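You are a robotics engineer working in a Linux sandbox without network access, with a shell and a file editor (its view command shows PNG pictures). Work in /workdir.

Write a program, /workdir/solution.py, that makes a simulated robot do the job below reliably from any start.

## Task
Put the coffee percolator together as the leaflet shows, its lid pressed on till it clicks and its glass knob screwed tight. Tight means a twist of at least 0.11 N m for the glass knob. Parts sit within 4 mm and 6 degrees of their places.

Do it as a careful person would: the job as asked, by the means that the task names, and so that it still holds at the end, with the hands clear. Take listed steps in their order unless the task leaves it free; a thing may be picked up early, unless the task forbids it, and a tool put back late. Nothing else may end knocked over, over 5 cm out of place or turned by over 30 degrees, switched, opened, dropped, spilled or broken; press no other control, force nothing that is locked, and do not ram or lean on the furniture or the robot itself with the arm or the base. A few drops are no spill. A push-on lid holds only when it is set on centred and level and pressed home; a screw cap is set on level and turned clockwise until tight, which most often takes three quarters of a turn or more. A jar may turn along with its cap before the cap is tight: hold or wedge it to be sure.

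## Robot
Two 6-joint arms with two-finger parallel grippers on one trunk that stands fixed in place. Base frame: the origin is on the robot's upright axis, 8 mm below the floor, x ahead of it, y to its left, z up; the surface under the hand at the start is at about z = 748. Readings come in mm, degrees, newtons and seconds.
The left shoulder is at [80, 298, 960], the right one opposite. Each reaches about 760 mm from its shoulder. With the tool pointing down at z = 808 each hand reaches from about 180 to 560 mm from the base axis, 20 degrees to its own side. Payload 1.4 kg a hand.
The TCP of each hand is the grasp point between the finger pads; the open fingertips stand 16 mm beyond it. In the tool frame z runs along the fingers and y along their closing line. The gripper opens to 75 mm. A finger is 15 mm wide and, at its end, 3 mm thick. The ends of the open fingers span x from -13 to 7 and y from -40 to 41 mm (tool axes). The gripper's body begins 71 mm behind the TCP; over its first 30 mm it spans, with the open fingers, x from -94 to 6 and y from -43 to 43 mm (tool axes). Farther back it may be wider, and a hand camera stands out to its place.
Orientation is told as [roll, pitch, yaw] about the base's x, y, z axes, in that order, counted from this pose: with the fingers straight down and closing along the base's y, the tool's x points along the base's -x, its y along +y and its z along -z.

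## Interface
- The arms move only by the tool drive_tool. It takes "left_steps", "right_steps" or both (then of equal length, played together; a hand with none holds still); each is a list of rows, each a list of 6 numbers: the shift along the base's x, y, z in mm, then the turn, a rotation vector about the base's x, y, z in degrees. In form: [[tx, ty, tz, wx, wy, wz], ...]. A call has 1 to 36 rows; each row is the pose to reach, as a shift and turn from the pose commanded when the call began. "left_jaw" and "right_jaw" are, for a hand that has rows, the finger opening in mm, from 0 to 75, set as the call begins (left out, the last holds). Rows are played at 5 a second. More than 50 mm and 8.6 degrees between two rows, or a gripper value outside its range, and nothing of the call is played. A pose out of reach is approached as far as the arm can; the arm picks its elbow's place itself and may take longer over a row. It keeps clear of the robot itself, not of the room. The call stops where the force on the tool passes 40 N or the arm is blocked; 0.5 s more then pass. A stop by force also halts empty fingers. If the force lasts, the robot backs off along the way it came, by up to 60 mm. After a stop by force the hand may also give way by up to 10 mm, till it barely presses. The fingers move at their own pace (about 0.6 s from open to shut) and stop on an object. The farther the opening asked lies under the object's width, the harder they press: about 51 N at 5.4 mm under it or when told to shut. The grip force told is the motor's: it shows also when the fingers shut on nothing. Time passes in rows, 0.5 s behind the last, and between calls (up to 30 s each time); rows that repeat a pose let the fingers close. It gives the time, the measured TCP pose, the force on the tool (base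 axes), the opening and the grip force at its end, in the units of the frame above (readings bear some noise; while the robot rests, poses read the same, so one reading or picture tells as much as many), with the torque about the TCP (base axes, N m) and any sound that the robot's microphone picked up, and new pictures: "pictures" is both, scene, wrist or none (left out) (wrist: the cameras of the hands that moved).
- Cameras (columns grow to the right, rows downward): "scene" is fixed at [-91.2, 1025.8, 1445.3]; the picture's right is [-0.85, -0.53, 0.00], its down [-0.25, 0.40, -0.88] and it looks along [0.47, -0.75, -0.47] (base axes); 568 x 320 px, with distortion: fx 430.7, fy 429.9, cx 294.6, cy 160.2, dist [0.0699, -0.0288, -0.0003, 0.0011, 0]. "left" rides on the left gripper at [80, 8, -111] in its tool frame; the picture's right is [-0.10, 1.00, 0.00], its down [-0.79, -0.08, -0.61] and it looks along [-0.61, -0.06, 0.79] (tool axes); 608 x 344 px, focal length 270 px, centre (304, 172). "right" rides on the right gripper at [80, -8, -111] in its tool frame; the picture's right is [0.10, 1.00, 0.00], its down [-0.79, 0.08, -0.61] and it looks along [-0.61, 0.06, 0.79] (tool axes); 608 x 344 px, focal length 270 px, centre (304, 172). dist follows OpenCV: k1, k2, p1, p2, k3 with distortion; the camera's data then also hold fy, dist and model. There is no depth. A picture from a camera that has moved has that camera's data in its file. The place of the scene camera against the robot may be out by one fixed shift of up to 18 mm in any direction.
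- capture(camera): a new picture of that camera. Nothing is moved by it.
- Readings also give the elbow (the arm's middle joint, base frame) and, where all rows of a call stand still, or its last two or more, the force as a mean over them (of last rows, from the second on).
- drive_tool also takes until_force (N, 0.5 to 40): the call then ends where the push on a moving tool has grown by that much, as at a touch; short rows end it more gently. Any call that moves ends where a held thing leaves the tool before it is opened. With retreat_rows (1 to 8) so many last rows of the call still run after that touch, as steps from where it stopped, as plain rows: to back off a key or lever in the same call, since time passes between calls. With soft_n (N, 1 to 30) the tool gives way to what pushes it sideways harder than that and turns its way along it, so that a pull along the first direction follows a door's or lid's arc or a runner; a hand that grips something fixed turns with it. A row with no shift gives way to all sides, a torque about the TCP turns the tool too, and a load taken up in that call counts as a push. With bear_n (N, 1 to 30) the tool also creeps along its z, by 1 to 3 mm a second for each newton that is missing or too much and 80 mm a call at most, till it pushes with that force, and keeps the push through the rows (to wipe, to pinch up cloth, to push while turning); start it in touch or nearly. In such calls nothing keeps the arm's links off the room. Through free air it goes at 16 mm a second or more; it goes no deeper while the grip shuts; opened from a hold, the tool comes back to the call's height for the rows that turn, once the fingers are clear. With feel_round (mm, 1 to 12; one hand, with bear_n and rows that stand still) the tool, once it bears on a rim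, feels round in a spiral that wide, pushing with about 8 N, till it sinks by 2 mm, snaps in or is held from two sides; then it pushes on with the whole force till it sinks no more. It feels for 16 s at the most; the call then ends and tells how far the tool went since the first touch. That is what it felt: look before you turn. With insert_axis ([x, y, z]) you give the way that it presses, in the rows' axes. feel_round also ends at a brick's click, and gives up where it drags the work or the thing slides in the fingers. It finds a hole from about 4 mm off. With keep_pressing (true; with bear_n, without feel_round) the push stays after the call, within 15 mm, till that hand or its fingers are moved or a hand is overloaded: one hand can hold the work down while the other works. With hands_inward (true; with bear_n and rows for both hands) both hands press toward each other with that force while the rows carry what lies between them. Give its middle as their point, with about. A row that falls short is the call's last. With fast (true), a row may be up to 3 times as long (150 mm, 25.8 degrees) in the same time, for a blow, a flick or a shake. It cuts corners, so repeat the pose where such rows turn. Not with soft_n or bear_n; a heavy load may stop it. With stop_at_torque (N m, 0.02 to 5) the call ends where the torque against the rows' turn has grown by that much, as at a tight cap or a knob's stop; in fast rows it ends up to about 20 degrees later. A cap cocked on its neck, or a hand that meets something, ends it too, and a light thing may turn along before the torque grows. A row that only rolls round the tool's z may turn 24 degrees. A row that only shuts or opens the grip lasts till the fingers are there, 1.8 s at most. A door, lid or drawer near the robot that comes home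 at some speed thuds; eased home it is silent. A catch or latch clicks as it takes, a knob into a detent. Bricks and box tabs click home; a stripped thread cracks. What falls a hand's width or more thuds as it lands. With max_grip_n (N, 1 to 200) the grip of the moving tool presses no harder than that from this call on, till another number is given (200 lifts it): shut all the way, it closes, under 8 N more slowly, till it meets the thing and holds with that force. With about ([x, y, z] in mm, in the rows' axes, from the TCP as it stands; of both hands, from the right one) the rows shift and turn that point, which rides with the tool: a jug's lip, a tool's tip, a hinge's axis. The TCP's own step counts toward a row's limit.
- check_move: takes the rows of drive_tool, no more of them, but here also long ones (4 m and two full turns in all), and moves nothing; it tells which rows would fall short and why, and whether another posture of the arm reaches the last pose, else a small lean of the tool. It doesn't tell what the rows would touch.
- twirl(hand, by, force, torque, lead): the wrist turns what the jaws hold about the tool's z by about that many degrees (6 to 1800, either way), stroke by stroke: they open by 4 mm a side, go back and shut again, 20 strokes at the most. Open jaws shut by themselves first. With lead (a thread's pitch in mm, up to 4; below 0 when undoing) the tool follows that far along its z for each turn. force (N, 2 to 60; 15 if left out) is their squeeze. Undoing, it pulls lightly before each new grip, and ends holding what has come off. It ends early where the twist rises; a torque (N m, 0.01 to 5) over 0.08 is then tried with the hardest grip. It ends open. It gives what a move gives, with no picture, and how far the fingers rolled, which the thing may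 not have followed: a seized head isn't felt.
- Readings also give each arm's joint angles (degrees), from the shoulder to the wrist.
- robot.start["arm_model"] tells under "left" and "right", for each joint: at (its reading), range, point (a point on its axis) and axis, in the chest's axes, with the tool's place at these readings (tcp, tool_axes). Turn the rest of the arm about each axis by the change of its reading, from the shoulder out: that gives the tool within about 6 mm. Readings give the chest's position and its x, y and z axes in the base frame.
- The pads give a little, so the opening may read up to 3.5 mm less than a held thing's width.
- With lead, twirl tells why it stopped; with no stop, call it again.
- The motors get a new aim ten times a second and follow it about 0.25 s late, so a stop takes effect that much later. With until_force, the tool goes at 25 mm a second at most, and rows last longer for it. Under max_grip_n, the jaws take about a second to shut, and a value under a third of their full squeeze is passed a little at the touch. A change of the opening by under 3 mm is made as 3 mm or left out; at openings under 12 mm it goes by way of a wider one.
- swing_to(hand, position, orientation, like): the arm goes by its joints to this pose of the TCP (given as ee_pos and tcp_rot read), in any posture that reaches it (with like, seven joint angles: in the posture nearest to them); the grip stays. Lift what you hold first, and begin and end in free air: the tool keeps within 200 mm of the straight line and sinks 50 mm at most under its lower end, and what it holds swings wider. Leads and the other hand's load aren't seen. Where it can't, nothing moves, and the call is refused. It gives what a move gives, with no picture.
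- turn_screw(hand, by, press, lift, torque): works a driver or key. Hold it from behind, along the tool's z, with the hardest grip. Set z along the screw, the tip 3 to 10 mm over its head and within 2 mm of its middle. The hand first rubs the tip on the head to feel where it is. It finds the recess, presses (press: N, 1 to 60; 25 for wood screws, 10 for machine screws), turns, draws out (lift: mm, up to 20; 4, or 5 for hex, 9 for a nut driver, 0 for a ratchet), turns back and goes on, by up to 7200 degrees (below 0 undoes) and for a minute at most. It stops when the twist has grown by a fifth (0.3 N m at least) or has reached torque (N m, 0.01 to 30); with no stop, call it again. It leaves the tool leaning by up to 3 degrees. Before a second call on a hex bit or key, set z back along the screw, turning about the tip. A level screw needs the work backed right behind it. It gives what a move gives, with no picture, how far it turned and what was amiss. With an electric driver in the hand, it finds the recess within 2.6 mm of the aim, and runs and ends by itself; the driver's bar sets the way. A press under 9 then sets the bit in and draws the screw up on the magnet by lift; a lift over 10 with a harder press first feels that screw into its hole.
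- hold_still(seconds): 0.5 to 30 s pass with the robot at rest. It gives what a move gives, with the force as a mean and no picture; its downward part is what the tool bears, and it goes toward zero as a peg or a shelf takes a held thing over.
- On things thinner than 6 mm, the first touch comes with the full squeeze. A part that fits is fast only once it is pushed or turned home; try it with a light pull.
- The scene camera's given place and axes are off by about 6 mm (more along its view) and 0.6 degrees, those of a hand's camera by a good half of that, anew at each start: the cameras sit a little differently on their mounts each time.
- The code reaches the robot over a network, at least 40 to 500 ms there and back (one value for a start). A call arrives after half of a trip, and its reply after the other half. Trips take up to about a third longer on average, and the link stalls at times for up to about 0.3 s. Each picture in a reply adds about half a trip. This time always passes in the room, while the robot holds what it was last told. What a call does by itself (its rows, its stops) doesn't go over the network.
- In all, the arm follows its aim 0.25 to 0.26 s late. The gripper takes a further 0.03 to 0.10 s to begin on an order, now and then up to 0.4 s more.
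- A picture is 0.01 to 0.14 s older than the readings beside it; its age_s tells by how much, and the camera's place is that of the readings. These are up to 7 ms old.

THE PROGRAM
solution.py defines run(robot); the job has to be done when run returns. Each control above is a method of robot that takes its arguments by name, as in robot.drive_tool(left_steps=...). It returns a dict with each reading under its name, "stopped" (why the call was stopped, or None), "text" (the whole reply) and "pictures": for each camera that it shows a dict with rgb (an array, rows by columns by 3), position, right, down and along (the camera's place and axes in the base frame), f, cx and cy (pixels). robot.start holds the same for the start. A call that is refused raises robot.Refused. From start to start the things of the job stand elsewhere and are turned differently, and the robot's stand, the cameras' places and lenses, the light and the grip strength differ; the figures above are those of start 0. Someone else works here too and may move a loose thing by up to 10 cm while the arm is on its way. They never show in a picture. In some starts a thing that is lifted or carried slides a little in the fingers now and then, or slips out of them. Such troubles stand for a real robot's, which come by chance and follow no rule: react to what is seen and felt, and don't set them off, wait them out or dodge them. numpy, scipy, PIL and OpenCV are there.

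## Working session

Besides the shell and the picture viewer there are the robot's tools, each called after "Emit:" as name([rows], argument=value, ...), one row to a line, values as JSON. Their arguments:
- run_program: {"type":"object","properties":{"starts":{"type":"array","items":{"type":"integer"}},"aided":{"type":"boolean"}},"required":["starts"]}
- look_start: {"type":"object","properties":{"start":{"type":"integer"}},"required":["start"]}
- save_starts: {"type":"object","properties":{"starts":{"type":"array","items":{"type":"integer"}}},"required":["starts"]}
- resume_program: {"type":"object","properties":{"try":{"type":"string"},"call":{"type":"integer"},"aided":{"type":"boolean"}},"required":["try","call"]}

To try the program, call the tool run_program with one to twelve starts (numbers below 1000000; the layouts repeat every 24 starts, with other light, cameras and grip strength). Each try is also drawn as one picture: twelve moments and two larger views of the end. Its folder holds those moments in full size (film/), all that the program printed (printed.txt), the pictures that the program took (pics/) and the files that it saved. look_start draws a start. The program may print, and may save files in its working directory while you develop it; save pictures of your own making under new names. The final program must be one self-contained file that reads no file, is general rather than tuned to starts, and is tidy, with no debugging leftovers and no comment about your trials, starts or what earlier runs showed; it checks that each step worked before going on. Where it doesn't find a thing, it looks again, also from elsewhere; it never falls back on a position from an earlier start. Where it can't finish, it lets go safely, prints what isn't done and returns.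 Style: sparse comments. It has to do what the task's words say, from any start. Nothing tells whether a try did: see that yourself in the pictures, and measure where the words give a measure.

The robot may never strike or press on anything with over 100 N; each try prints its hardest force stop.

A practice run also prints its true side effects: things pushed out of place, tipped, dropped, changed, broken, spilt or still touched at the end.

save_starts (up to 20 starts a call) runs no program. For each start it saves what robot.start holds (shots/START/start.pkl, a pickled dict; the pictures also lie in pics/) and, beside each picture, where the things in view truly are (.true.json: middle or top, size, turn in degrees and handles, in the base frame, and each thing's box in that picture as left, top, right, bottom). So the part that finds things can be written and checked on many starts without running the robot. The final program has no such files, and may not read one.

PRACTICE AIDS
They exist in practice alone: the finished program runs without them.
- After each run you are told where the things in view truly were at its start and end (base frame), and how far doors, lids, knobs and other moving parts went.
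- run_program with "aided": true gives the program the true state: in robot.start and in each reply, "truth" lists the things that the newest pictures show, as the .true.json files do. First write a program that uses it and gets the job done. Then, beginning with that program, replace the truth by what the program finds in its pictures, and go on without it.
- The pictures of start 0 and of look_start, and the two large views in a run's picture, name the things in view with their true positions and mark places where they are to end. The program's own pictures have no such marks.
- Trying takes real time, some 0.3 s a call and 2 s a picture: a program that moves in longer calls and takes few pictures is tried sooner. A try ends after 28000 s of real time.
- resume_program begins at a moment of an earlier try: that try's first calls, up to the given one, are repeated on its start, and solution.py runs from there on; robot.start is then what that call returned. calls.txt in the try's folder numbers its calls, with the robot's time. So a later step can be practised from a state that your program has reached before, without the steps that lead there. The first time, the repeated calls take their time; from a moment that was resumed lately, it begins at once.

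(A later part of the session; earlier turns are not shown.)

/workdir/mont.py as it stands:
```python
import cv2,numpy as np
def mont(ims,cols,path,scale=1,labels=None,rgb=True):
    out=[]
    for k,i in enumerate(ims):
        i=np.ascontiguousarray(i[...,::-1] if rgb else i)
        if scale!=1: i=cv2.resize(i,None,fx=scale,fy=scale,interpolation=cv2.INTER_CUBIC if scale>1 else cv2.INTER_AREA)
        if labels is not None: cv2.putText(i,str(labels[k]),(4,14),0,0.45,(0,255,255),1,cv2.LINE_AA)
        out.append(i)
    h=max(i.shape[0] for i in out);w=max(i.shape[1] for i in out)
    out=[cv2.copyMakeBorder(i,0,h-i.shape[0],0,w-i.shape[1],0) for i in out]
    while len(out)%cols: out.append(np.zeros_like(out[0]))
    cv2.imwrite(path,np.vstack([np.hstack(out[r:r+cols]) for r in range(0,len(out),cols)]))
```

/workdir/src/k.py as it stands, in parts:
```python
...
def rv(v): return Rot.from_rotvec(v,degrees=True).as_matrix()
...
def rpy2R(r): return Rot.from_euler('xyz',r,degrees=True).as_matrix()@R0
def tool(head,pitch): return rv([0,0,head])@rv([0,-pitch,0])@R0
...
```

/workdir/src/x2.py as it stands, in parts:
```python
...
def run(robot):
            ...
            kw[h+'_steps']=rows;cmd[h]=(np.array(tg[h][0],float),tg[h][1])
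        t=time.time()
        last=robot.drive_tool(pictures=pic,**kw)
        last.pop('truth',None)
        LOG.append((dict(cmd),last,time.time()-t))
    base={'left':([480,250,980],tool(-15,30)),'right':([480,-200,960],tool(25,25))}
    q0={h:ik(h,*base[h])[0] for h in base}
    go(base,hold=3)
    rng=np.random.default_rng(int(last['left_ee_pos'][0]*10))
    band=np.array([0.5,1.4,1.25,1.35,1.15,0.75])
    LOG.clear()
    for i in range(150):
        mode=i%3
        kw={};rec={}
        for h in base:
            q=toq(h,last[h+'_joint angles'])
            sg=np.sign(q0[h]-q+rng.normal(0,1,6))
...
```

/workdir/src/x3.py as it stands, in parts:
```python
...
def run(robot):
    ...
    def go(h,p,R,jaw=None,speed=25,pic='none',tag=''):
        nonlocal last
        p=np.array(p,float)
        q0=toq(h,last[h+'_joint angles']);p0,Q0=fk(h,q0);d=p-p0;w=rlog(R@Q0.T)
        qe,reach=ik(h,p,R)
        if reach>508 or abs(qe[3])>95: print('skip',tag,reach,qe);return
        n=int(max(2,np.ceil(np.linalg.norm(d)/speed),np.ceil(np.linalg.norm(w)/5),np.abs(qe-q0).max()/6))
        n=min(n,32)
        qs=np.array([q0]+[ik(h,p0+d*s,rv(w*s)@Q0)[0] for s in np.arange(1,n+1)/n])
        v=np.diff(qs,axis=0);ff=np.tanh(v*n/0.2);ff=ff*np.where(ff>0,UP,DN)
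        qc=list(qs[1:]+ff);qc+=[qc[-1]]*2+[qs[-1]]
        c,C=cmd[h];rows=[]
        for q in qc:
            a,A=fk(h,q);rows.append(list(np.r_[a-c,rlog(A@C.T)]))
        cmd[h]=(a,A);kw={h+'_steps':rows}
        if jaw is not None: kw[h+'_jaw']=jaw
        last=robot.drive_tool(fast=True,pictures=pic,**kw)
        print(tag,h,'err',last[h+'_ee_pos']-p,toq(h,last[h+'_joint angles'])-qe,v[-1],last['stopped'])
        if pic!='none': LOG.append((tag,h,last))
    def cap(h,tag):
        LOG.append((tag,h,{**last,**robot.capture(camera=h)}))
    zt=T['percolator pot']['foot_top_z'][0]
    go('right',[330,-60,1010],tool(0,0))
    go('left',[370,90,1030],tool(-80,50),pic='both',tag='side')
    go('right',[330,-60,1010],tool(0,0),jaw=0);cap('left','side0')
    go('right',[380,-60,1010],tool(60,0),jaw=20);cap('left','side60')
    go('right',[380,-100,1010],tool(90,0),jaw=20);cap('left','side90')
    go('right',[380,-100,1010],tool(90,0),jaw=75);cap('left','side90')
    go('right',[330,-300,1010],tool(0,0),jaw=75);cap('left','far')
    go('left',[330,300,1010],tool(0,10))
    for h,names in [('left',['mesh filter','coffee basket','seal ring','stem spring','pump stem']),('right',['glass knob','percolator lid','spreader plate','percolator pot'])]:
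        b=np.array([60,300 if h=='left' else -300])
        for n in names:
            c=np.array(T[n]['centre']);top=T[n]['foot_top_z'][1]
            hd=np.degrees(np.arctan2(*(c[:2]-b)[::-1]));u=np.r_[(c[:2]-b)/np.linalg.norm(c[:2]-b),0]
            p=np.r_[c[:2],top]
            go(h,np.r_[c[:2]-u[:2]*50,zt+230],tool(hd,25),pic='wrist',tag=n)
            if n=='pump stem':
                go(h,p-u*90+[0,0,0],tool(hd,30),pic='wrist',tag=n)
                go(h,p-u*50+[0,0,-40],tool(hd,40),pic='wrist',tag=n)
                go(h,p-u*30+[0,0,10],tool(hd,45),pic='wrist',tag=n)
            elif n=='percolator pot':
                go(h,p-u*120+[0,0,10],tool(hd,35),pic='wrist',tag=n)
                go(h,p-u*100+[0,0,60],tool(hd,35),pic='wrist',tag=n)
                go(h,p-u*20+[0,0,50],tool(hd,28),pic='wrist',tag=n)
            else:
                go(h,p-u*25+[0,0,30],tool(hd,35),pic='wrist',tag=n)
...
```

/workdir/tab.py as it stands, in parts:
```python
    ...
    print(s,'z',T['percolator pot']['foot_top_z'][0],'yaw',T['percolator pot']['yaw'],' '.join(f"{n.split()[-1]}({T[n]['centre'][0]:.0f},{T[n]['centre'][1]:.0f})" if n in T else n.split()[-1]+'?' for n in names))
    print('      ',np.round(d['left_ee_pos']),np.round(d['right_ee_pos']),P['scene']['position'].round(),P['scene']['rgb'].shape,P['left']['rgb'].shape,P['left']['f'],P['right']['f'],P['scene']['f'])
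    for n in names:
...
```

View /workdir/pics/m.png

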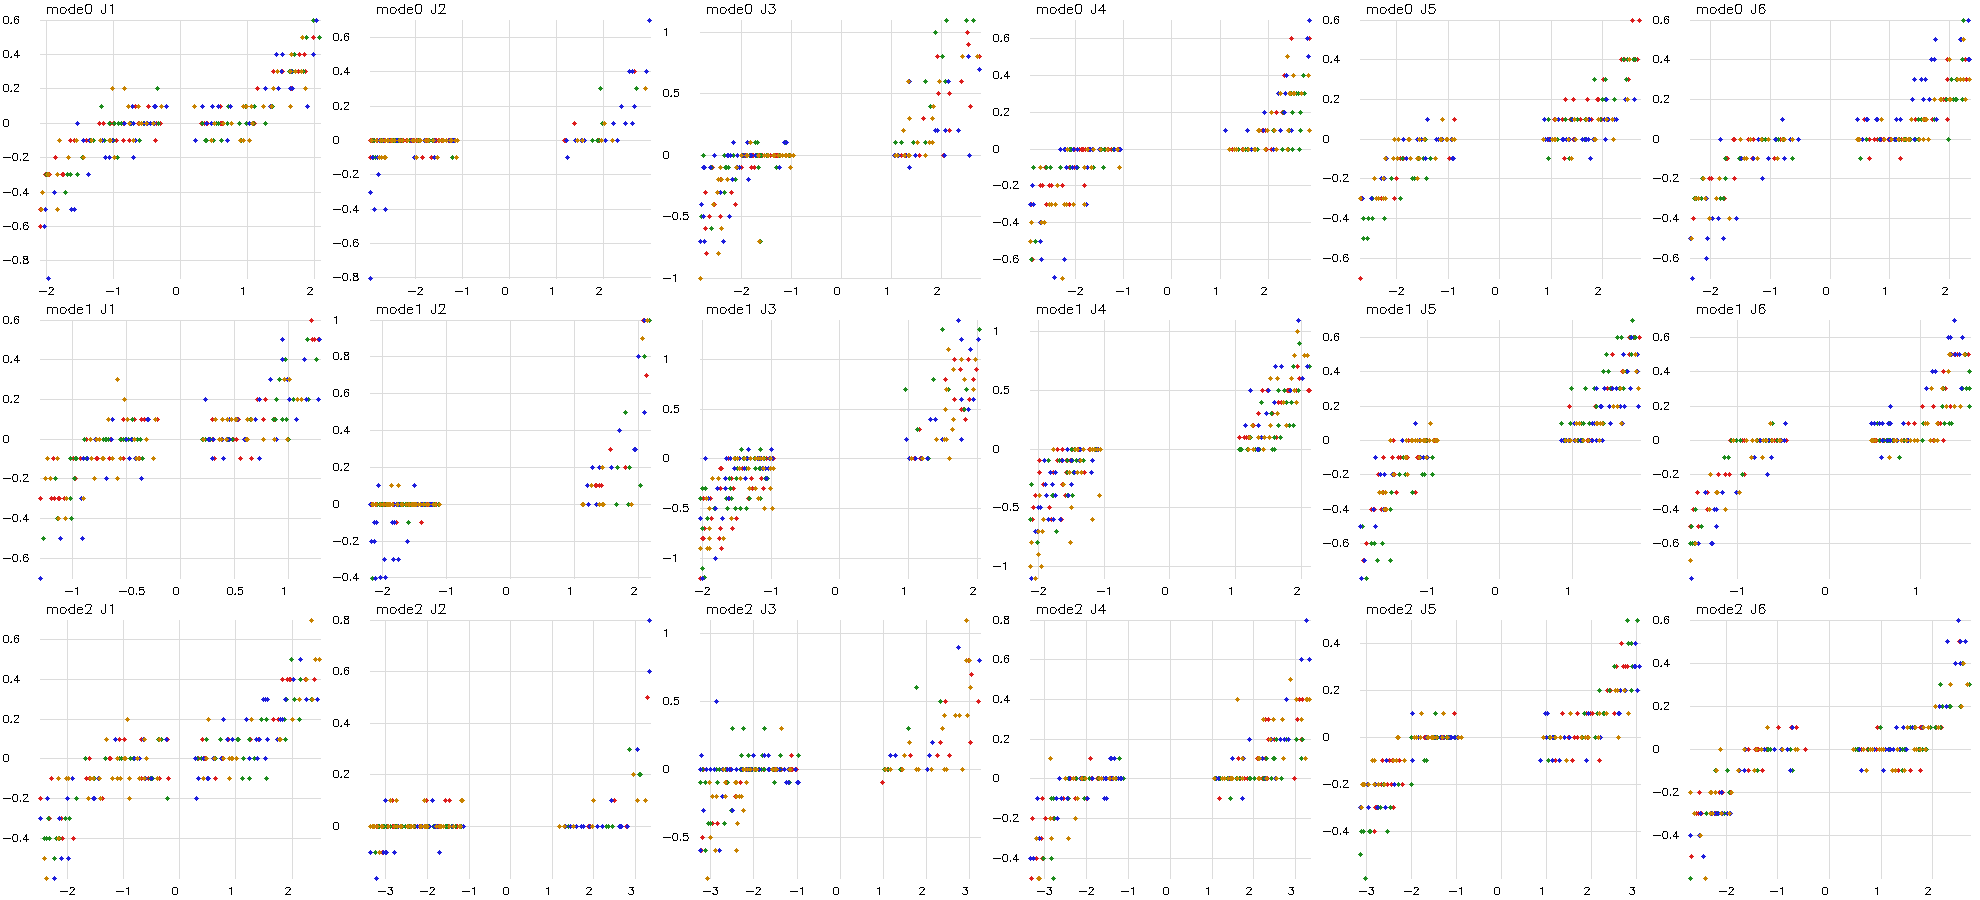

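```bash
cd /workdir; python3 - <<'E'
s=open('src/x3.py').read()
s=s.replace("v[-1],last['stopped'])","v[-1],last['stopped'],[l for l in last['text'].split('\\n') if not l.startswith(('left_','right_','chest','clock','left joints','right joints','pictures'))])")
a=s.index("    go('right',[330,-60,1010],tool(0,0))");b=s.index("    go('left',[330,300,1010]")
s=s[:a]+'''    go('left',[330,300,1010],tool(0,10))
    go('right',[330,-60,1010],tool(0,0))
    go('right',[360,-110,1010],tool(0,0))
    go('left',[380,70,1030],tool(-80,50),pic='both',tag='side')
    go('right',[360,-110,1010],tool(0,0),jaw=0);cap('left','side0')
    go('right',[360,-110,1010],tool(-40,0),jaw=20);cap('left','side60')
    go('right',[380,-150,1010],tool(90,0),jaw=20);cap('left','side90')
    go('right',[380,-150,1010],tool(90,0),jaw=75);cap('left','side90')
    go('right',[330,-300,1010],tool(0,0),jaw=75);cap('left','far')
'''+s[b:]
open('src/x3.py','w').write(s)
E
cat src/k.py src/x3.py > solution.py
```

```text
(no output)
```

Emit:
run_program(starts=[15], aided=true)

```text
start 15: the program ran to its end; ended at 154 s after 64 calls; force stops 0; side effects: none; picture: runs/009_start15/film.png
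truly, at the start (base frame, mm): percolator pot middle [555.0, -18.0, 820.0], turned -138.0 degrees; pump stem middle [606.0, 227.0, 824.0], turned -50.0 degrees; stem spring middle [299.0, 60.0, 755.0], turned 116.0 degrees; coffee basket middle [489.0, 154.0, 765.0], turned 110.0 degrees; mesh filter middle [338.0, 233.0, 762.0], turned -57.0 degrees; spreader plate middle [608.0, -197.0, 752.0], turned 171.0 degrees; seal ring middle [389.0, 12.0, 749.0], turned 178.0 degrees; percolator lid middle [431.0, -219.0, 764.0], turned 80.0 degrees; glass knob middle [350.0, -111.0, 761.0], turned -86.0 degrees; cover thumb nut middle [328.0, 424.0, 751.0], turned -86.0 degrees; panel cover middle [506.0, 381.0, 777.0], turned 4.0 degrees
truly, at the end (base frame, mm): percolator pot middle [555.0, -18.0, 820.0], turned -138.0 degrees; pump stem middle [606.0, 227.0, 824.0], turned -50.0 degrees; stem spring middle [299.0, 60.0, 755.0], turned 116.0 degrees; coffee basket middle [489.0, 154.0, 765.0], turned 110.0 degrees; mesh filter middle [338.0, 233.0, 762.0], turned -57.0 degrees; spreader plate middle [608.0, -197.0, 752.0], turned 171.0 degrees; seal ring middle [389.0, 12.0, 749.0], turned 178.0 degrees; percolator lid middle [431.0, -219.0, 764.0], turned 80.0 degrees; glass knob middle [350.0, -111.0, 761.0], turned -86.0 degrees; panel cover middle [506.0, 381.0, 777.0], turned 4.0 degrees; rubber grommet middle [416.0, -491.0, 752.0], turned -86.0 degrees; rubber grommet middle [419.0, -543.0, 752.0], turned -86.0 degrees; large burner cap middle [500.0, -474.0, 749.0], turned -86.0 degrees; burner thumb nut middle [423.0, -600.0, 751.0], turned -86.0 degrees; large flame ring middle [501.0, -563.0, 750.0], turned -86.0 degrees; fuse panel middle [486.0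, 600.0, 796.0], turned -86.0 degrees
knob right err [-29.8  -5.6  -7.4] [ 2.5 -2.   4.6  0.2  1.   1. ] [-0.2  4.9 -1.  -3.6 -0.1 -0. ] None []
jaw right err [-33.9  -7.6 -15.4] [ 2.5 -0.7  4.8  0.   0.8  1. ] [-1.2  0.4 -2.8  1.  -0.5 -0.4] None []
jaw right err [-30.6  -6.2 -13.2] [ 2.3 -0.8  4.3  0.   0.7  1. ] [-1.2  0.4 -2.4 -0.1 -0.4 -0.4] None []
jaw right err [-30.6  -6.  -13. ] [ 2.3 -0.8  4.3  0.   0.7  1. ] [-1.1  0.4 -2.2 -0.  -0.4 -0.5] None []
jaw right err [-30.9  -6.2 -13.2] [ 2.3 -0.8  4.4  0.   0.7  1. ] [-1.1  0.4 -2.2 -0.  -0.4 -0.5] None []
glass knob right err [-30.4  -5.4  -5.6] [ 2.2 -2.4  6.  -1.2  0.3  0.8] [-0.5  4.  -6.4  5.7 -0.1 -0.2] None []
 right err [-30.6  -3.1  -5.1] [ 3.4 -4.2  3.7  2.5  0.4  1.4] [-0.4 -4.6 -0.8  2.3 -0.1 -0.2] None []
percolator lid right err [-28.6  -6.4  -7.9] [ 0.3 -3.8  4.7  1.8  0.6  0.2] [-2.9  3.6 -3.6 -0.4  0.3  0.8] None []
skip percolator lid 244.75175294386887 [ 12.3  12.8  47.2 -95.   -0.   -0. ]
percolator lid right err [-29.9  -5.5  -8.9] [ 0.4 -2.4  5.7 -0.6  0.3 -0.1] [-0.   5.  -1.5 -3.2 -0.1 -0. ] None []
percolator lid right err [-30.   -5.5  -7.1] [ 0.3 -3.   7.3 -1.8  0.1 -0.2] [-0.1  4.3 -7.6  6.8 -0.1  0. ] None []
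 right err [-31.3  -5.5  -4.7] [ 0.5 -4.9  4.6  2.6  0.2 -0.2] [-0.  -4.5 -0.1  1.5 -0.   0. ] None []
spreader plate right err [-32.   -5.1  -4.6] [ 0.3 -7.4 12.9 -3.   0.2 -0.8] [ -0.1   7.1 -11.9   4.6   0.    0.1] None []
spreader plate right err [-31.9  -4.   -8.6] [ 0.4 -3.4  7.3 -0.9  0.2 -0.8] [-0.   3.   1.1 -5.6 -0.   0.1] None []
spreader plate right err [-29.1  -4.1  -1.7] [ 0.3 -7.8 15.2 -5.5  0.1 -0.8] [ -0.    5.2 -10.7   7.   -0.    0.1] None []
skip spreader plate 573.4059334659561 [ 10.6  82.9 -76.2  -9.6  -0.    0. ]
 right err [-30.9  -5.4  -8.2] [ 0.2 -5.4  9.4 -1.3  0.1 -0.8] [-0.  -2.2 -1.6  2.9 -0.   0.1] None []
percolator pot right err [-31.1  -6.   -6. ] [ 1.3 -8.8 16.2 -5.2  0.3 -0.1] [ 2.   4.7 -8.5  3.5 -0.1 -0.2] None []
percolator pot right err [-30.6  -5.   -8.5] [ 1.6 -3.2  5.1  1.2  0.4 -0. ] [-0.2 -1.6  4.7 -4.7 -0.1  0. ] None []
percolator pot right err [-30.3  -3.7  -6.2] [ 1.7 -3.8  5.5  1.   0.4 -0. ] [-0.4  1.6 -5.3  2.9 -0.1  0. ] None []
percolator pot right err [-30.   -4.2  -3.7] [ 1.3 -7.9 14.4 -4.3  0.3 -0. ] [ -0.2   6.1 -11.1   5.5  -0.    0. ] None []
 right err [-29.8  -5.4  -5.3] [ 1.3 -5.7  9.7 -1.8  0.3 -0.1] [-0.7 -3.7  2.3  1.8 -0.2 -0. ] None []
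 right err [-33.2  -6.7  -6.3] [-1.4 -4.7  5.5  2.  -0.1 -2.2] [-4.2 -1.9  1.   2.  -0.1 -1.7] None []
```

```bash
cd /workdir; head -14 runs/009*/printed.txt | cut -c1-350; python3 -c "
import pickle
from mont import *
L=pickle.load(open('runs/009_start15/log.pkl','rb'))
print([(i,l[0]) for i,l in enumerate(L)])
mont([l[2]['pictures'][l[1]]['rgb'][::-1,::-1] for l in L[:6]],3,'pics/m.png')
"
```

```text
 left err [-1.2 -0.2  0.6] [-0.1 -0.1 -0.   0.3 -0.2 -0.4] [ 4.6 -0.7  0.8 -1.4  0.8  4.5] None []
 right err [-20.4 -11.5  -3.3] [ 0.6 -6.   9.7 -3.3  0.1  0.5] [-0.7  5.5 -8.   2.6 -0.2 -0.4] None ['right hand out of reach, approached as far as the arm can: row 4 (row 4: joint 4 at its end (1 is at the shoulder); short by 21.0 mm and 1.0 degrees)']
 right err [-30.3  -5.8 -10.8] [ 1.4 -5.4 10.9 -2.8 -0.2  1.3] [-2.9  2.1 -3.5  1.2 -0.  -2.9] None ['right hand out of reach, approached as far as the arm can: row 3 (row 3: joint 4 at its end (1 is at the shoulder); short by 11.0 mm and 0.0 degrees)']
side left err [-0.6  1.8 -3.4] [ 0.1  0.1  0.5 -0.2 -0.1 -0.2] [-0.8  1.6 -1.2 -0.8  2.5  3.2] None []
 right err [-29.5  -8.4 -10.9] [ 1.1 -5.4 11.  -2.7 -0.3  0.1] [-0.7  2.8 -5.7  1.5  0.1 -0.5] None []
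 right err [-25.5  -4.4  -3.1] [ 0.4 -5.9  9.  -3.  -1.7 -1.1] [-0.3 -0.2 -0.  -0.1  0.1  4.3] None []
 right err [-28.4  -6.   -7.4] [ 2.7 -5.7 10.1 -2.9  2.2  2.5] [ 0.  -0.7  1.  -0.3  0.  -4.9] None []
 right err [-30.1  -6.   -9.3] [ 2.9 -5.7 10.6 -2.9  2.1  2.1] [-1.3  2.9 -5.2  1.6 -1.1 -1.2] None []
 right err [-26.5  -5.4  -7.4] [-0.7 -4.   6.6 -0.5  0.2 -2.1] [-2.1 -0.4  0.3 -0.1 -0.1  2.7] None []
 left err [-1.2 -0.7 -3.9] [-0.   0.2  0.6 -0.2  0.3  0.3] [ 1.8  1.  -0.8  1.6 -1.9 -2.1] None []
mesh filter left err [-2.2 -0.2  2.6] [-0.2 -0.8 -0.   0.5 -0.2 -0.2] [-3.3 -4.3  4.9 -3.7 -0.5 -0.5] None []
skip mesh filter 155.82044940416554 [-13.6  -5.1  68.7 -98.6  -0.   -0. ]
mesh filter left err [ 0.8 -1.   0.2] [-0.1  0.2 -0.3  0.3 -0.2 -0.4] [ 0.   5.4 -0.  -4.7  0.   0. ] None []
mesh filter left err [-0.8 -0.5 -0.4] [-0.2 -0.   0.1 -0.1 -0.3 -0.3] [ 0.   3.4 -4.5  5.3  0.   0.1] None []
[(0, 'side'), (1, 'side0'), (2, 'side60'), (3, 'side90'), (4, 'side90'), (5, 'far'), (6, 'mesh filter'), (7, 'mesh filter'), (8, 'mesh filter'), (9, 'coffee basket'), (10, 'coffee basket'), (11, 'coffee basket'), (12, 'coffee basket'), (13, 'seal ring'), (14, 'seal ring'), (15, 'seal ring'), (16, 'stem spring'), (17, 'stem spring'), (18, 'jaw'), (19, 'jaw'), (20, 'jaw'), (21, 'jaw'), (22, 'stem spring'), (23, 'pump stem'), (24, 'pump stem'), (25, 'pump stem'), (26, 'pump stem'), (27, 'glass knob'), (28, 'glass knob'), (29, 'jaw'), (30, 'jaw'), (31, 'jaw'), (32, 'jaw'), (33, 'glass knob'), (34, 'percolator lid'), (35, 'percolator lid'), (36, 'percolator lid'), (37, 'spreader plate'), (38, 'spreader plate'), (39, 'spreader plate'), (40, 'percolator pot'), (41, 'percolator pot'), (42, 'percolator pot'), (43, 'percolator pot')]
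```

View /workdir/pics/m.png

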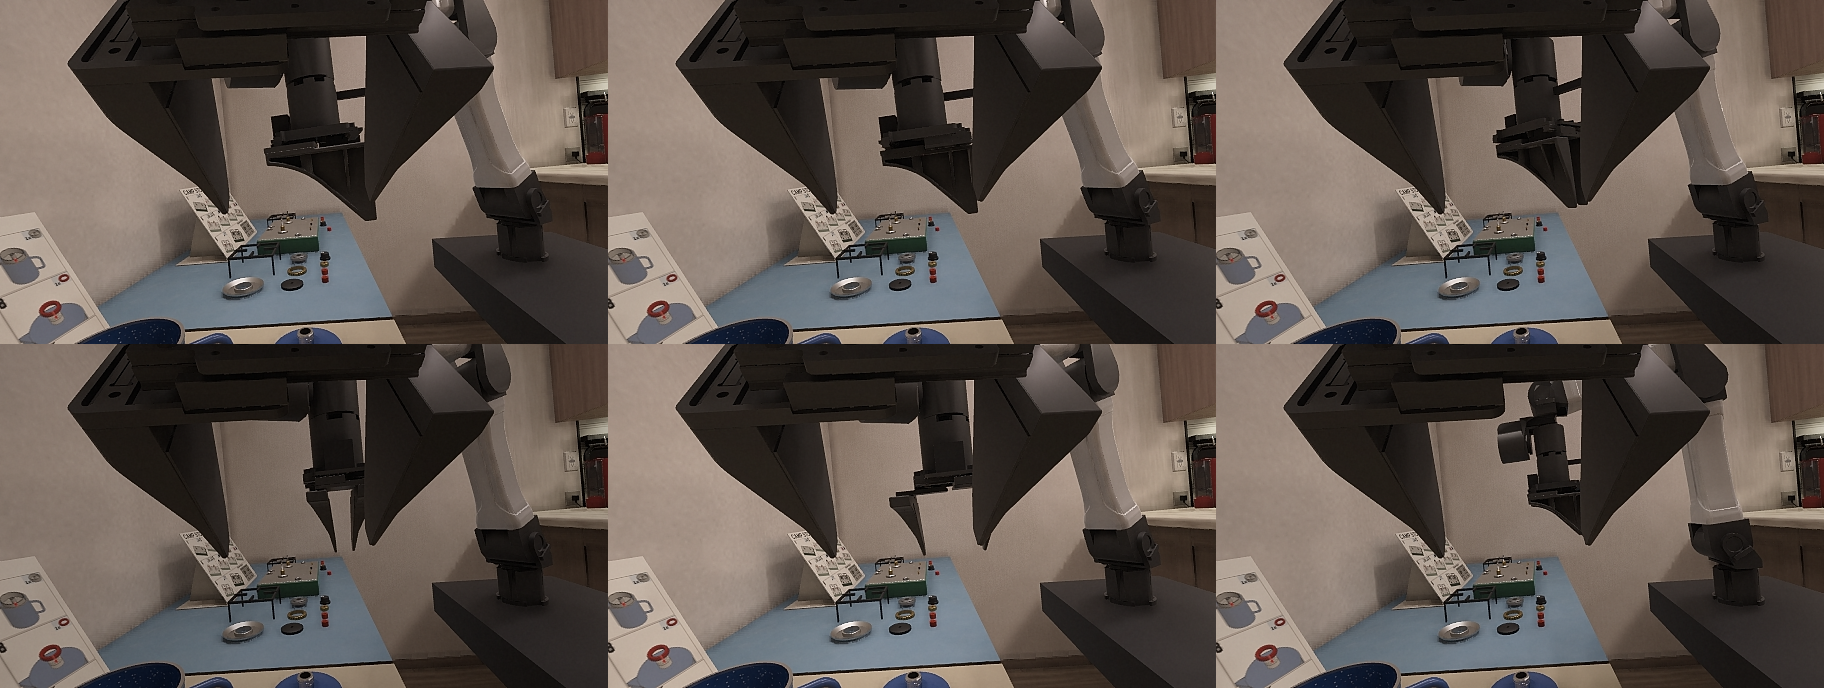

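```bash
cd /workdir; cat > t.py <<'E'
import pickle,sys
sys.path.insert(0,'src')
from k import *
from mont import *
L=pickle.load(open('runs/009_start15/log.pkl','rb'))
def rect(pic,o,a,b,ra,rb,s=4):
    A,B=np.meshgrid(np.arange(ra[0],ra[1],1/s),np.arange(rb[0],rb[1],1/s))
    X=o+A[...,None]*a+B[...,None]*b-pic['position']
    z=X@pic['along'];u=pic['cx']+pic['f']*(X@pic['right'])/z;v=pic['cy']+pic['f']*(X@pic['down'])/z
    im=cv2.remap(pic['rgb'],u.astype('f4'),v.astype('f4'),cv2.INTER_CUBIC)
    im=(255*(im/255)**0.55).astype('u1')
    for t in range(-300,300,20):
        if ra[0]<t<ra[1]: x=int((t-ra[0])*s);cv2.line(im,(x,0),(x,2000),(0,200,0),1);cv2.putText(im,str(t),(x,10),0,.35,(255,0,0))
        if rb[0]<t<rb[1]: x=int((t-rb[0])*s);cv2.line(im,(0,x),(2000,x),(0,200,0),1);cv2.putText(im,str(t),(0,x),0,.35,(255,0,0))
    return im
out=[]
r=L[0][2];R=rpy2R(r['right_tcp_rot']);out.append(rect(r['pictures']['left'],np.array(r['right_ee_pos'])+R[:,1]*38,R[:,0],R[:,2],(-120,40),(-140,35)))
r=L[3][2];R=rpy2R(r['right_tcp_rot']);out.append(rect(r['pictures']['left'],np.array(r['right_ee_pos']),R[:,1],R[:,2],(-60,60),(-140,35)))
r=pickle.load(open('shots/6/start.pkl','rb'));R=rpy2R(r['left_tcp_rot']);out.append(rect(r['pictures']['scene'],np.array(r['left_ee_pos']),R[:,0],R[:,2],(-150,120),(-220,35),2.75))
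cv2.imwrite('pics/m.png',np.hstack([o[:700,:,::-1] for o in out]))
idx=[10,12,17,22,23,24,25,26,28,33,35,36,38,41,43]
mont([L[i][2]['pictures'][L[i][1]]['rgb'][:250,180:430][::-1,::-1] for i in idx],5,'pics/m2.png',1.55,idx)
E
python3 t.py
```

```text
(no output)
```

View /workdir/pics/m.png

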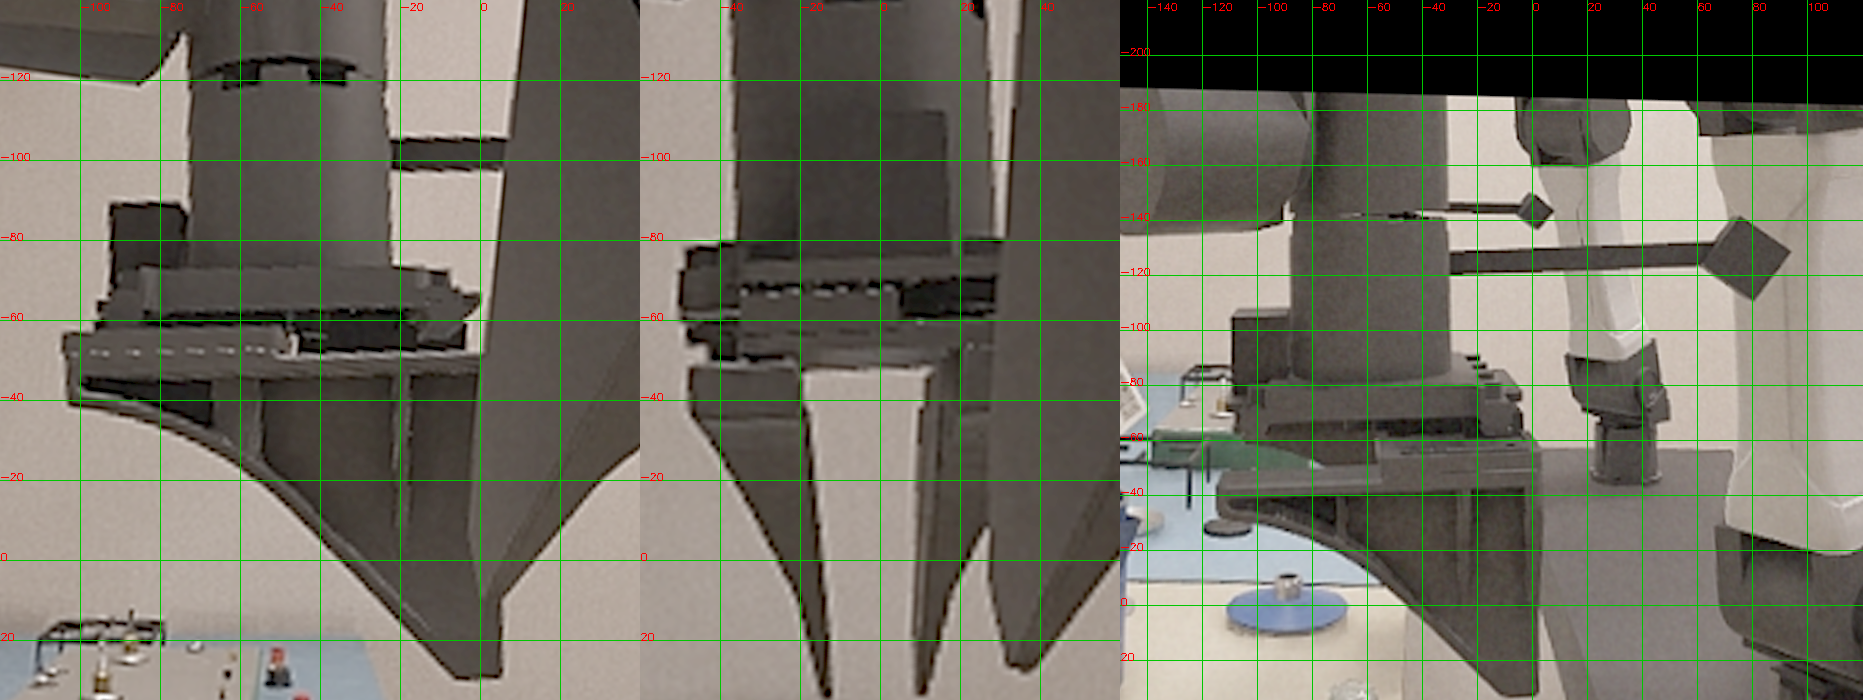

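View /workdir/pics/m2.png

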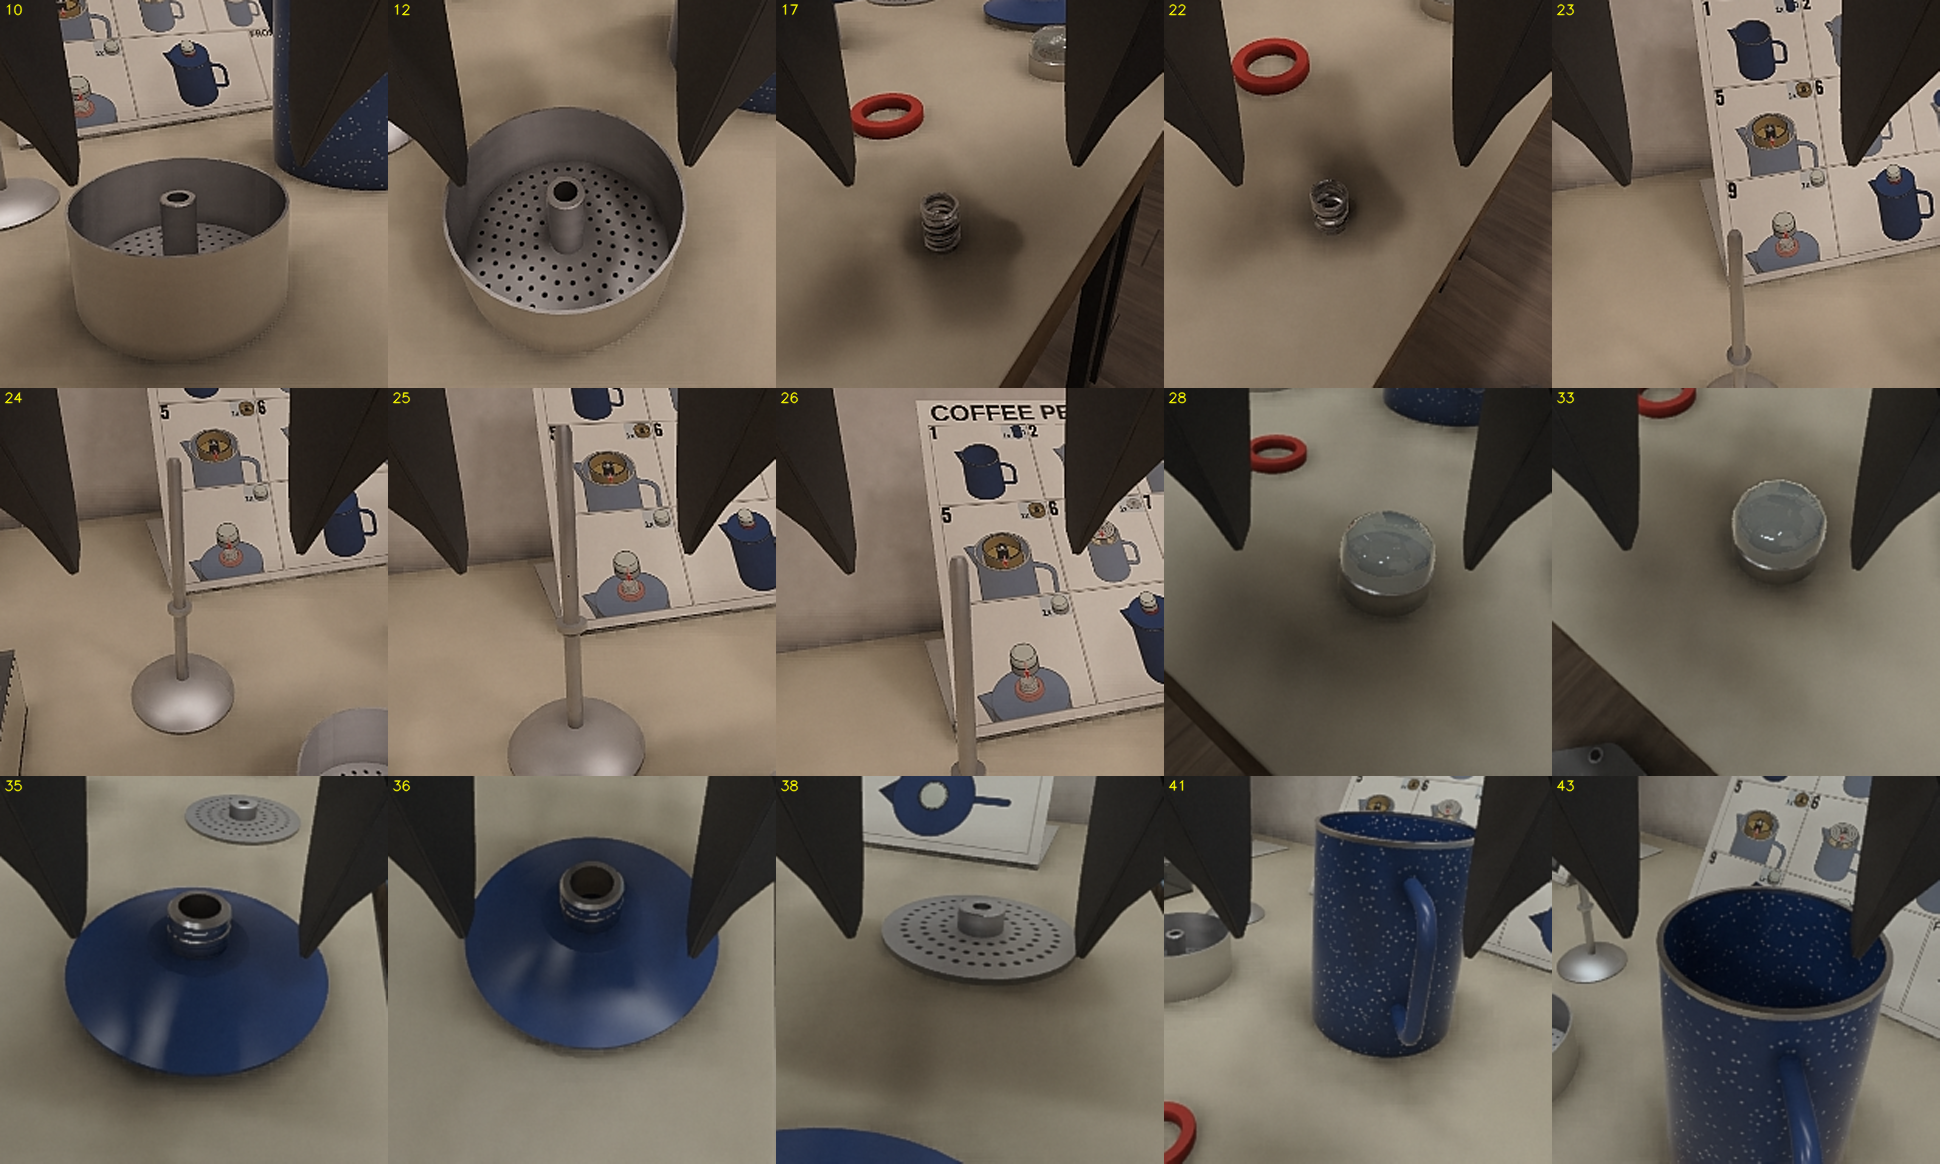

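```bash
cd /workdir
cat > src/v0.py <<'E'
import cv2
def unit(v): return v/np.linalg.norm(v,axis=-1,keepdims=True)
class View:
    def __init__(s,pic):
        s.rgb=pic['rgb'];s.f=pic['f'];s.c=np.array([pic['cx']-0.5,pic['cy']-0.5])
        s.p=np.array(pic['position'],float)
        s.R=Rot.from_matrix(np.array([pic['right'],pic['down'],pic['along']]).T).as_matrix()
        im=np.log(s.rgb.astype('f4')+20)
        m=im.mean(2,keepdims=True)
        s.img=cv2.GaussianBlur(m+2*(im-m),(0,0),0.5)
    def px(s,X):
        x=(X-s.p)@s.R
        return s.c+s.f*x[...,:2]/np.maximum(x[...,2:],1)
    def sample(s,uv):
        uv=uv.astype('f4')
        return cv2.remap(s.img,uv[...,0],uv[...,1],cv2.INTER_LINEAR,borderMode=cv2.BORDER_REPLICATE)
def hidden(prof,P,C):
    """Which of the points P a solid of revolution hides from C (all in its frame)."""
    D=C-P;L=np.linalg.norm(D,axis=1,keepdims=True);D=D/L
    a,b=prof,np.roll(prof,-1,0);dr,dz=(b-a).T;dz=np.where(abs(dz)<1e-3,1e-3,dz);k=dr/dz
    r0=a[:,0]+k*(P[:,2:]-a[:,1]);r1=k*D[:,2:]
    A=(D[:,:2]**2).sum(1,keepdims=True)-r1*r1;B=(P[:,:2]*D[:,:2]).sum(1,keepdims=True)-r0*r1;E=(P[:,:2]**2).sum(1,keepdims=True)-r0*r0
    disc=B*B-A*E;out=np.zeros(len(P),bool)
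    for sg in(-1,1):
        t=(-B+sg*np.sqrt(np.maximum(disc,0)))/(A+1e-12)
        s=(P[:,2:]+t*D[:,2:]-a[:,1])/dz
        out|=((disc>0)&(t>0.5)&(t<L)&(s>=0)&(s<=1)).any(1)
    return out
def frame(axis,toward):
    x=unit(toward-axis*(toward@axis));return np.array([x,np.cross(axis,x),axis]).T
def contour(prof,circles,sides,C,step):
    S=[]
    for i in circles:
        n=int(np.clip(2*np.pi*prof[i,0]/step,10,160))
        S+=[(i,i,0,p) for p in (np.arange(n)+.5)*2*np.pi/n]
    for i in sides:
        (r,z),(dr,dz)=prof[i],prof[i+1]-prof[i]
        c=(r+dr/dz*(C[2]-z))/C[0]
        if abs(c)<1:
            n=int(np.clip(np.hypot(dr,dz)*C[0]/np.linalg.norm(C)/step,1,40))
            S+=[(i,i+1,(k+.5)/n,sg*np.arccos(c)) for k in range(n) for sg in(-1,1)]
    return np.array(S)
def points(prof,S):
    a,b=prof[S[:,0].astype(int)],prof[S[:,1].astype(int)]
    r,z=(a+(b-a)*S[:,2:3]).T;c,s=np.cos(S[:,3]),np.sin(S[:,3]);d=b-a
    T=np.where(S[:,:1]==S[:,1:2],np.c_[-s,c,0*c],np.c_[d[:,0]*c,d[:,0]*s,d[:,1]])
    return np.c_[r*c,r*s,z],unit(T)
def profiles(v,uv,n,span):
    o=np.arange(-span,span+.01,0.25);t=n[:,::-1]*[1,-1]
    oo=np.r_[o[0]-.5,o[0]-.25,o,o[-1]+.25,o[-1]+.5]
    I=sum(v.sample(uv[:,None]+n[:,None]*oo[:,None]+t[:,None]*k) for k in(-1.5,-.5,.5,1.5))/4
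    g=np.linalg.norm(I[:,4:]-I[:,:-4],axis=2)/3**.5
    return o,g
E
cat > geo.py <<'E'
import pickle,sys
exec(open('src/k.py').read());exec(open('src/v0.py').read())
from mont import *
np.set_printoptions(precision=2,suppress=True,linewidth=190)
def M(name):
    return {
 'coffee basket':(dict(ri=43.5,t=8,h=5,zt=38,rb=45),lambda p:[(p['h'],0),(p['rb'],0),(45,40),(p['ri'],40),(p['ri'],2),(p['t'],2),(p['t'],p['zt']),(p['h'],p['zt'])],[1,2,3,6,7],[1,5]),
 'mesh filter':(dict(ri=36.5,t=11,h=8.5,zt=31,rb=38.5,zr=30),lambda p:[(p['h'],0),(p['rb'],0),(p['rb'],p['zr']),(39.5,p['zr']),(39.5,33),(p['ri'],33),(p['ri'],2),(p['t'],2),(p['t'],p['zt']),(p['h'],p['zt'])],[1,3,4,5,6,7,8,9],[1,7]),
 'spreader plate':(dict(t=11,h=5,zp=2),lambda p:[(p['h'],0),(46,0),(46,p['zp']),(p['t'],p['zp']),(p['t'],14),(p['h'],14)],[1,2,3,4,5],[3]),
 'percolator lid':(dict(t=13,h=9,zr=9,zn=23),lambda p:[(50,0),(50,p['zr']),(57,p['zr']),(22,p['zn']),(p['t'],p['zn']),(p['t'],38),(p['h'],38),(p['h'],20)],[2,5,6],[4]),
 'seal ring':(dict(h=14.5),lambda p:[(p['h'],0),(21,0),(21,8),(p['h'],8)],[0,1,2,3],[1]),
 'glass knob':(dict(rb=19,zs=11,zt=22),lambda p:[(0,0),(p['rb'],0),(p['rb'],p['zs']),(20.3,p['zs']),(20.3,p['zt']),(0,p['zt'])],[1,3,4],[1,3]),
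 'percolator pot':(dict(rb=55,ri=52,zr=147),lambda p:[(0,0),(p['rb'],0),(p['rb'],p['zr']),(56,p['zr']),(56,150),(p['ri'],150),(p['ri'],3),(0,3)],[1,3,4,5],[1]),
 'pump stem':(dict(r=4,zb=1,zc=65,rc=8,zt=152,rt=2.5),lambda p:[(0,0),(34,p['zb']),(22,8),(p['r'],12),(p['r'],p['zc']-3),(p['rc'],p['zc']-3),(p['rc'],p['zc']),(p['r'],p['zc']),(p['r'],p['zt']),(p['rt'],157),(0,157)],[1,5,6,9],[3,7,8]),
 }[name]
data=[]
for run in ['004_start21','009_start15']:
    L=pickle.load(open(f'runs/{run}/log.pkl','rb'))
    for i,l in enumerate(L):
        h,r=(l[0],l[3]) if len(l)==4 else (l[1],l[2])
        if h in r['pictures'] and l[0]!='jaw': data.append((run,i,h,r))
def fit(name,v,c,a,p,fit_shape=False,coarse=False):
    _,fn,circ,sides=M(name);prof=np.array(fn(p),float)
    dark=cv2.dilate(v.fing,np.ones((9,9),'u1'))
    def setup(c,a):
        F=frame(a,v.p-c);C=(v.p-c)@F
        S=contour(prof,circ,sides,C,2.5*np.linalg.norm(C)/v.f);P,T=points(prof,S)
        uv=v.px(c+P@F.T);ok=~hidden(prof,P,C)&(uv>2).all(1)&(uv<[605,341]).all(1)
        ok[ok]=dark[uv[ok,1].astype(int),uv[ok,0].astype(int)]==0
        S,P,T,uv=S[ok],P[ok],T[ok],uv[ok]
        t=unit(v.px(c+(P+.1*T)@F.T)-uv);return F,S,P,uv,t[:,::-1]*[1,-1]
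    if coarse:
      for span,st in((45,2),(8,1)):
        F,S,P,uv,n=setup(c,a)
        if len(S)<40: return None
        o,g=profiles(v,uv,n,span*1.5);g=cv2.dilate(g/(g+.06),np.ones((1,4*st+1),'u1'));g-=cv2.blur(g,(61,1))
        mid=c+a*prof[:,1].mean();m=v.px(mid)
        G=np.stack(np.meshgrid(np.arange(-span,span+1,st),np.arange(-span,span+1,st),np.linspace(-1,1,13)*.08*st),-1).reshape(-1,3)
        J=np.c_[n,((uv-m)*n).sum(1)]
        sc=g[np.arange(len(g)),np.clip(np.round((G@J.T-o[0])*4).astype(int),0,len(o)-1)].sum(1)
        b=G[sc.argmax()];x=(mid-v.p)@v.R
        new=v.p+v.R@(np.r_[(m+b[:2]-v.c)/v.f,1]*x[2]/(1+b[2]));c=c+new-mid
    for sig in ((4,3,2,2,1.5,1,1,.7) if coarse else (.8,.6)):
        F,S,P,uv,n=setup(c,a);X=P@F.T
        if len(S)<40: return None
        o,g=profiles(v,uv,n,3*sig)
        cols=[((v.px(c+X+e*.01)-uv)*n).sum(1)/.01 for e in np.eye(3)]+[((v.px(c+X@rv(F[:,k]*.01).T)-uv)*n).sum(1)/.01 for k in(0,1)]
        J=np.array(cols).T
        pk=(g[:,1:-1]>g[:,:-2])&(g[:,1:-1]>=g[:,2:]);gm=g[:,1:-1]
        sc=pk*gm**2/(gm**2+.04**2)*np.exp(-.5*(o[1:-1]/sig)**2);k=sc.argmax(1);I=np.arange(len(k));w=sc[I,k]
        y=o[k+1]+.125*(g[I,k]-g[I,k+2])/np.minimum(g[I,k]-2*g[I,k+1]+g[I,k+2],-1e-6)*(w>0)
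        tilt=np.degrees(np.cross([0,0,1],a))@F[:,:2]
        H=J.T@(J*w[:,None])+np.diag([1e-3]*3+[sig**2/4]*2);d=np.linalg.solve(H,J.T@(w*y)-np.r_[0,0,0,tilt*sig**2/4])
        c0=c;c=c+d[:3];a=rv(F[:,:2]@d[3:])@a
    K=np.array([((v.px(c0+points(np.array(fn({**p,k:p[k]+.01}),float),S)[0]@F.T)-uv)*n).sum(1)/.01 for k in p]).T
    K=K-J@np.linalg.solve(H,J.T@(K*w[:,None]));y=y-J@d
    return c,a,w.mean(),K.T@(K*w[:,None]),K.T@(w*y),uv,w
if __name__=='__main__':
  tiles=[];RES=[]
  for name in ['coffee basket','mesh filter','spreader plate','percolator lid','seal ring','glass knob','percolator pot','pump stem']:
    p=dict(M(name)[0]);V=[]
    for run,i,h,r in data:
        T={t['name']:t for t in r['truth']}
        if name not in T: continue
        t=T[name];c=np.r_[t['centre'][:2],t['foot_top_z'][0]]
        if name=='percolator pot': c[:2]-=13*np.array([np.cos(np.radians(t['yaw'])),np.sin(np.radians(t['yaw']))])
        v=View(r['pictures'][h]);m=v.px(np.array(t['centre']))
        if np.linalg.norm(t['centre']-v.p)>(330 if 'p'==name[0] and 'lid' not in name else 230) or not(220<m[0]<390 and 10<m[1]<200): continue
        dk=(cv2.GaussianBlur(v.rgb,(0,0),1).max(2)<62).astype('u1');dk[:135]=0;v.fing=cv2.morphologyEx(dk,cv2.MORPH_OPEN,np.ones((3,3)))
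        v.fing[:260,243:365]=0
        f=fit(name,v,c,np.array([0,0,1.]),p,coarse=True)
        if f and f[2]>0.2: V.append([v,f,run,i,h,r,c])
    for it in range(25):
        for x in V: x[1]=fit(name,x[0],x[1][0],x[1][1],p)
        d=np.linalg.solve(sum(x[1][3] for x in V)+np.eye(len(p)),sum(x[1][4] for x in V))
        for k,e in zip(p,d): p[k]+=e
    print(name,{k:round(float(e),2) for k,e in p.items()},len(V))
    V.sort(key=lambda x:np.linalg.norm(x[0].p-x[1][0]))
    for v,f,run,i,h,r,c in V:
        RES.append((name,run,i,h,r[h+'_joint angles'],v.p,v.R,f[0],f[1],c,f[2]))
    for v,f,run,i,h,r,c in V[:2]:
        uv=f[5];m=(uv.max(0)+uv.min(0))/2;s=440/(np.ptp(uv,axis=0).max()+10)
        A=np.array([[-s,0,220+s*m[0]],[0,-s,220+s*m[1]]]);im=cv2.warpAffine((255*(v.rgb/255)**.7).astype('u1'),A,(440,440),flags=cv2.INTER_CUBIC)
        for q,w in zip(uv@A[:,:2].T+A[:,2],f[6]): cv2.circle(im,tuple(np.round(q*4).astype(int)),3,(0,255,0) if w>.25 else (255,0,0),-1,cv2.LINE_AA,2)
        tiles.append(im)
  mont(tiles,4,'pics/m.png');pickle.dump(RES,open('res.pkl','wb'))
E
time python3 geo.py
```

```text
coffee basket {'ri': 43.74, 't': 7.54, 'h': 4.46, 'zt': 38.77, 'rb': 44.94} 5
mesh filter {'ri': 36.48, 't': 10.74, 'h': 8.07, 'zt': 32.81, 'rb': 38.04, 'zr': 30.33} 4
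spreader plate {'t': 10.99, 'h': 4.29, 'zp': 2.95} 4
percolator lid {'t': 13.06, 'h': 9.8, 'zr': 10.34, 'zn': 23.0} 4
seal ring {'h': 14.7} 3
glass knob {'rb': 18.08, 'zs': 13.63, 'zt': 24.58} 3
percolator pot {'rb': 55.13, 'ri': 52.61, 'zr': 146.64} 7
pump stem {'r': 3.89, 'zb': 0.15, 'zc': 66.04, 'rc': 7.16, 'zt': 154.57, 'rt': 1.96} 6
real	0m10.911s
user	0m15.098s
sys	0m0.914s
```

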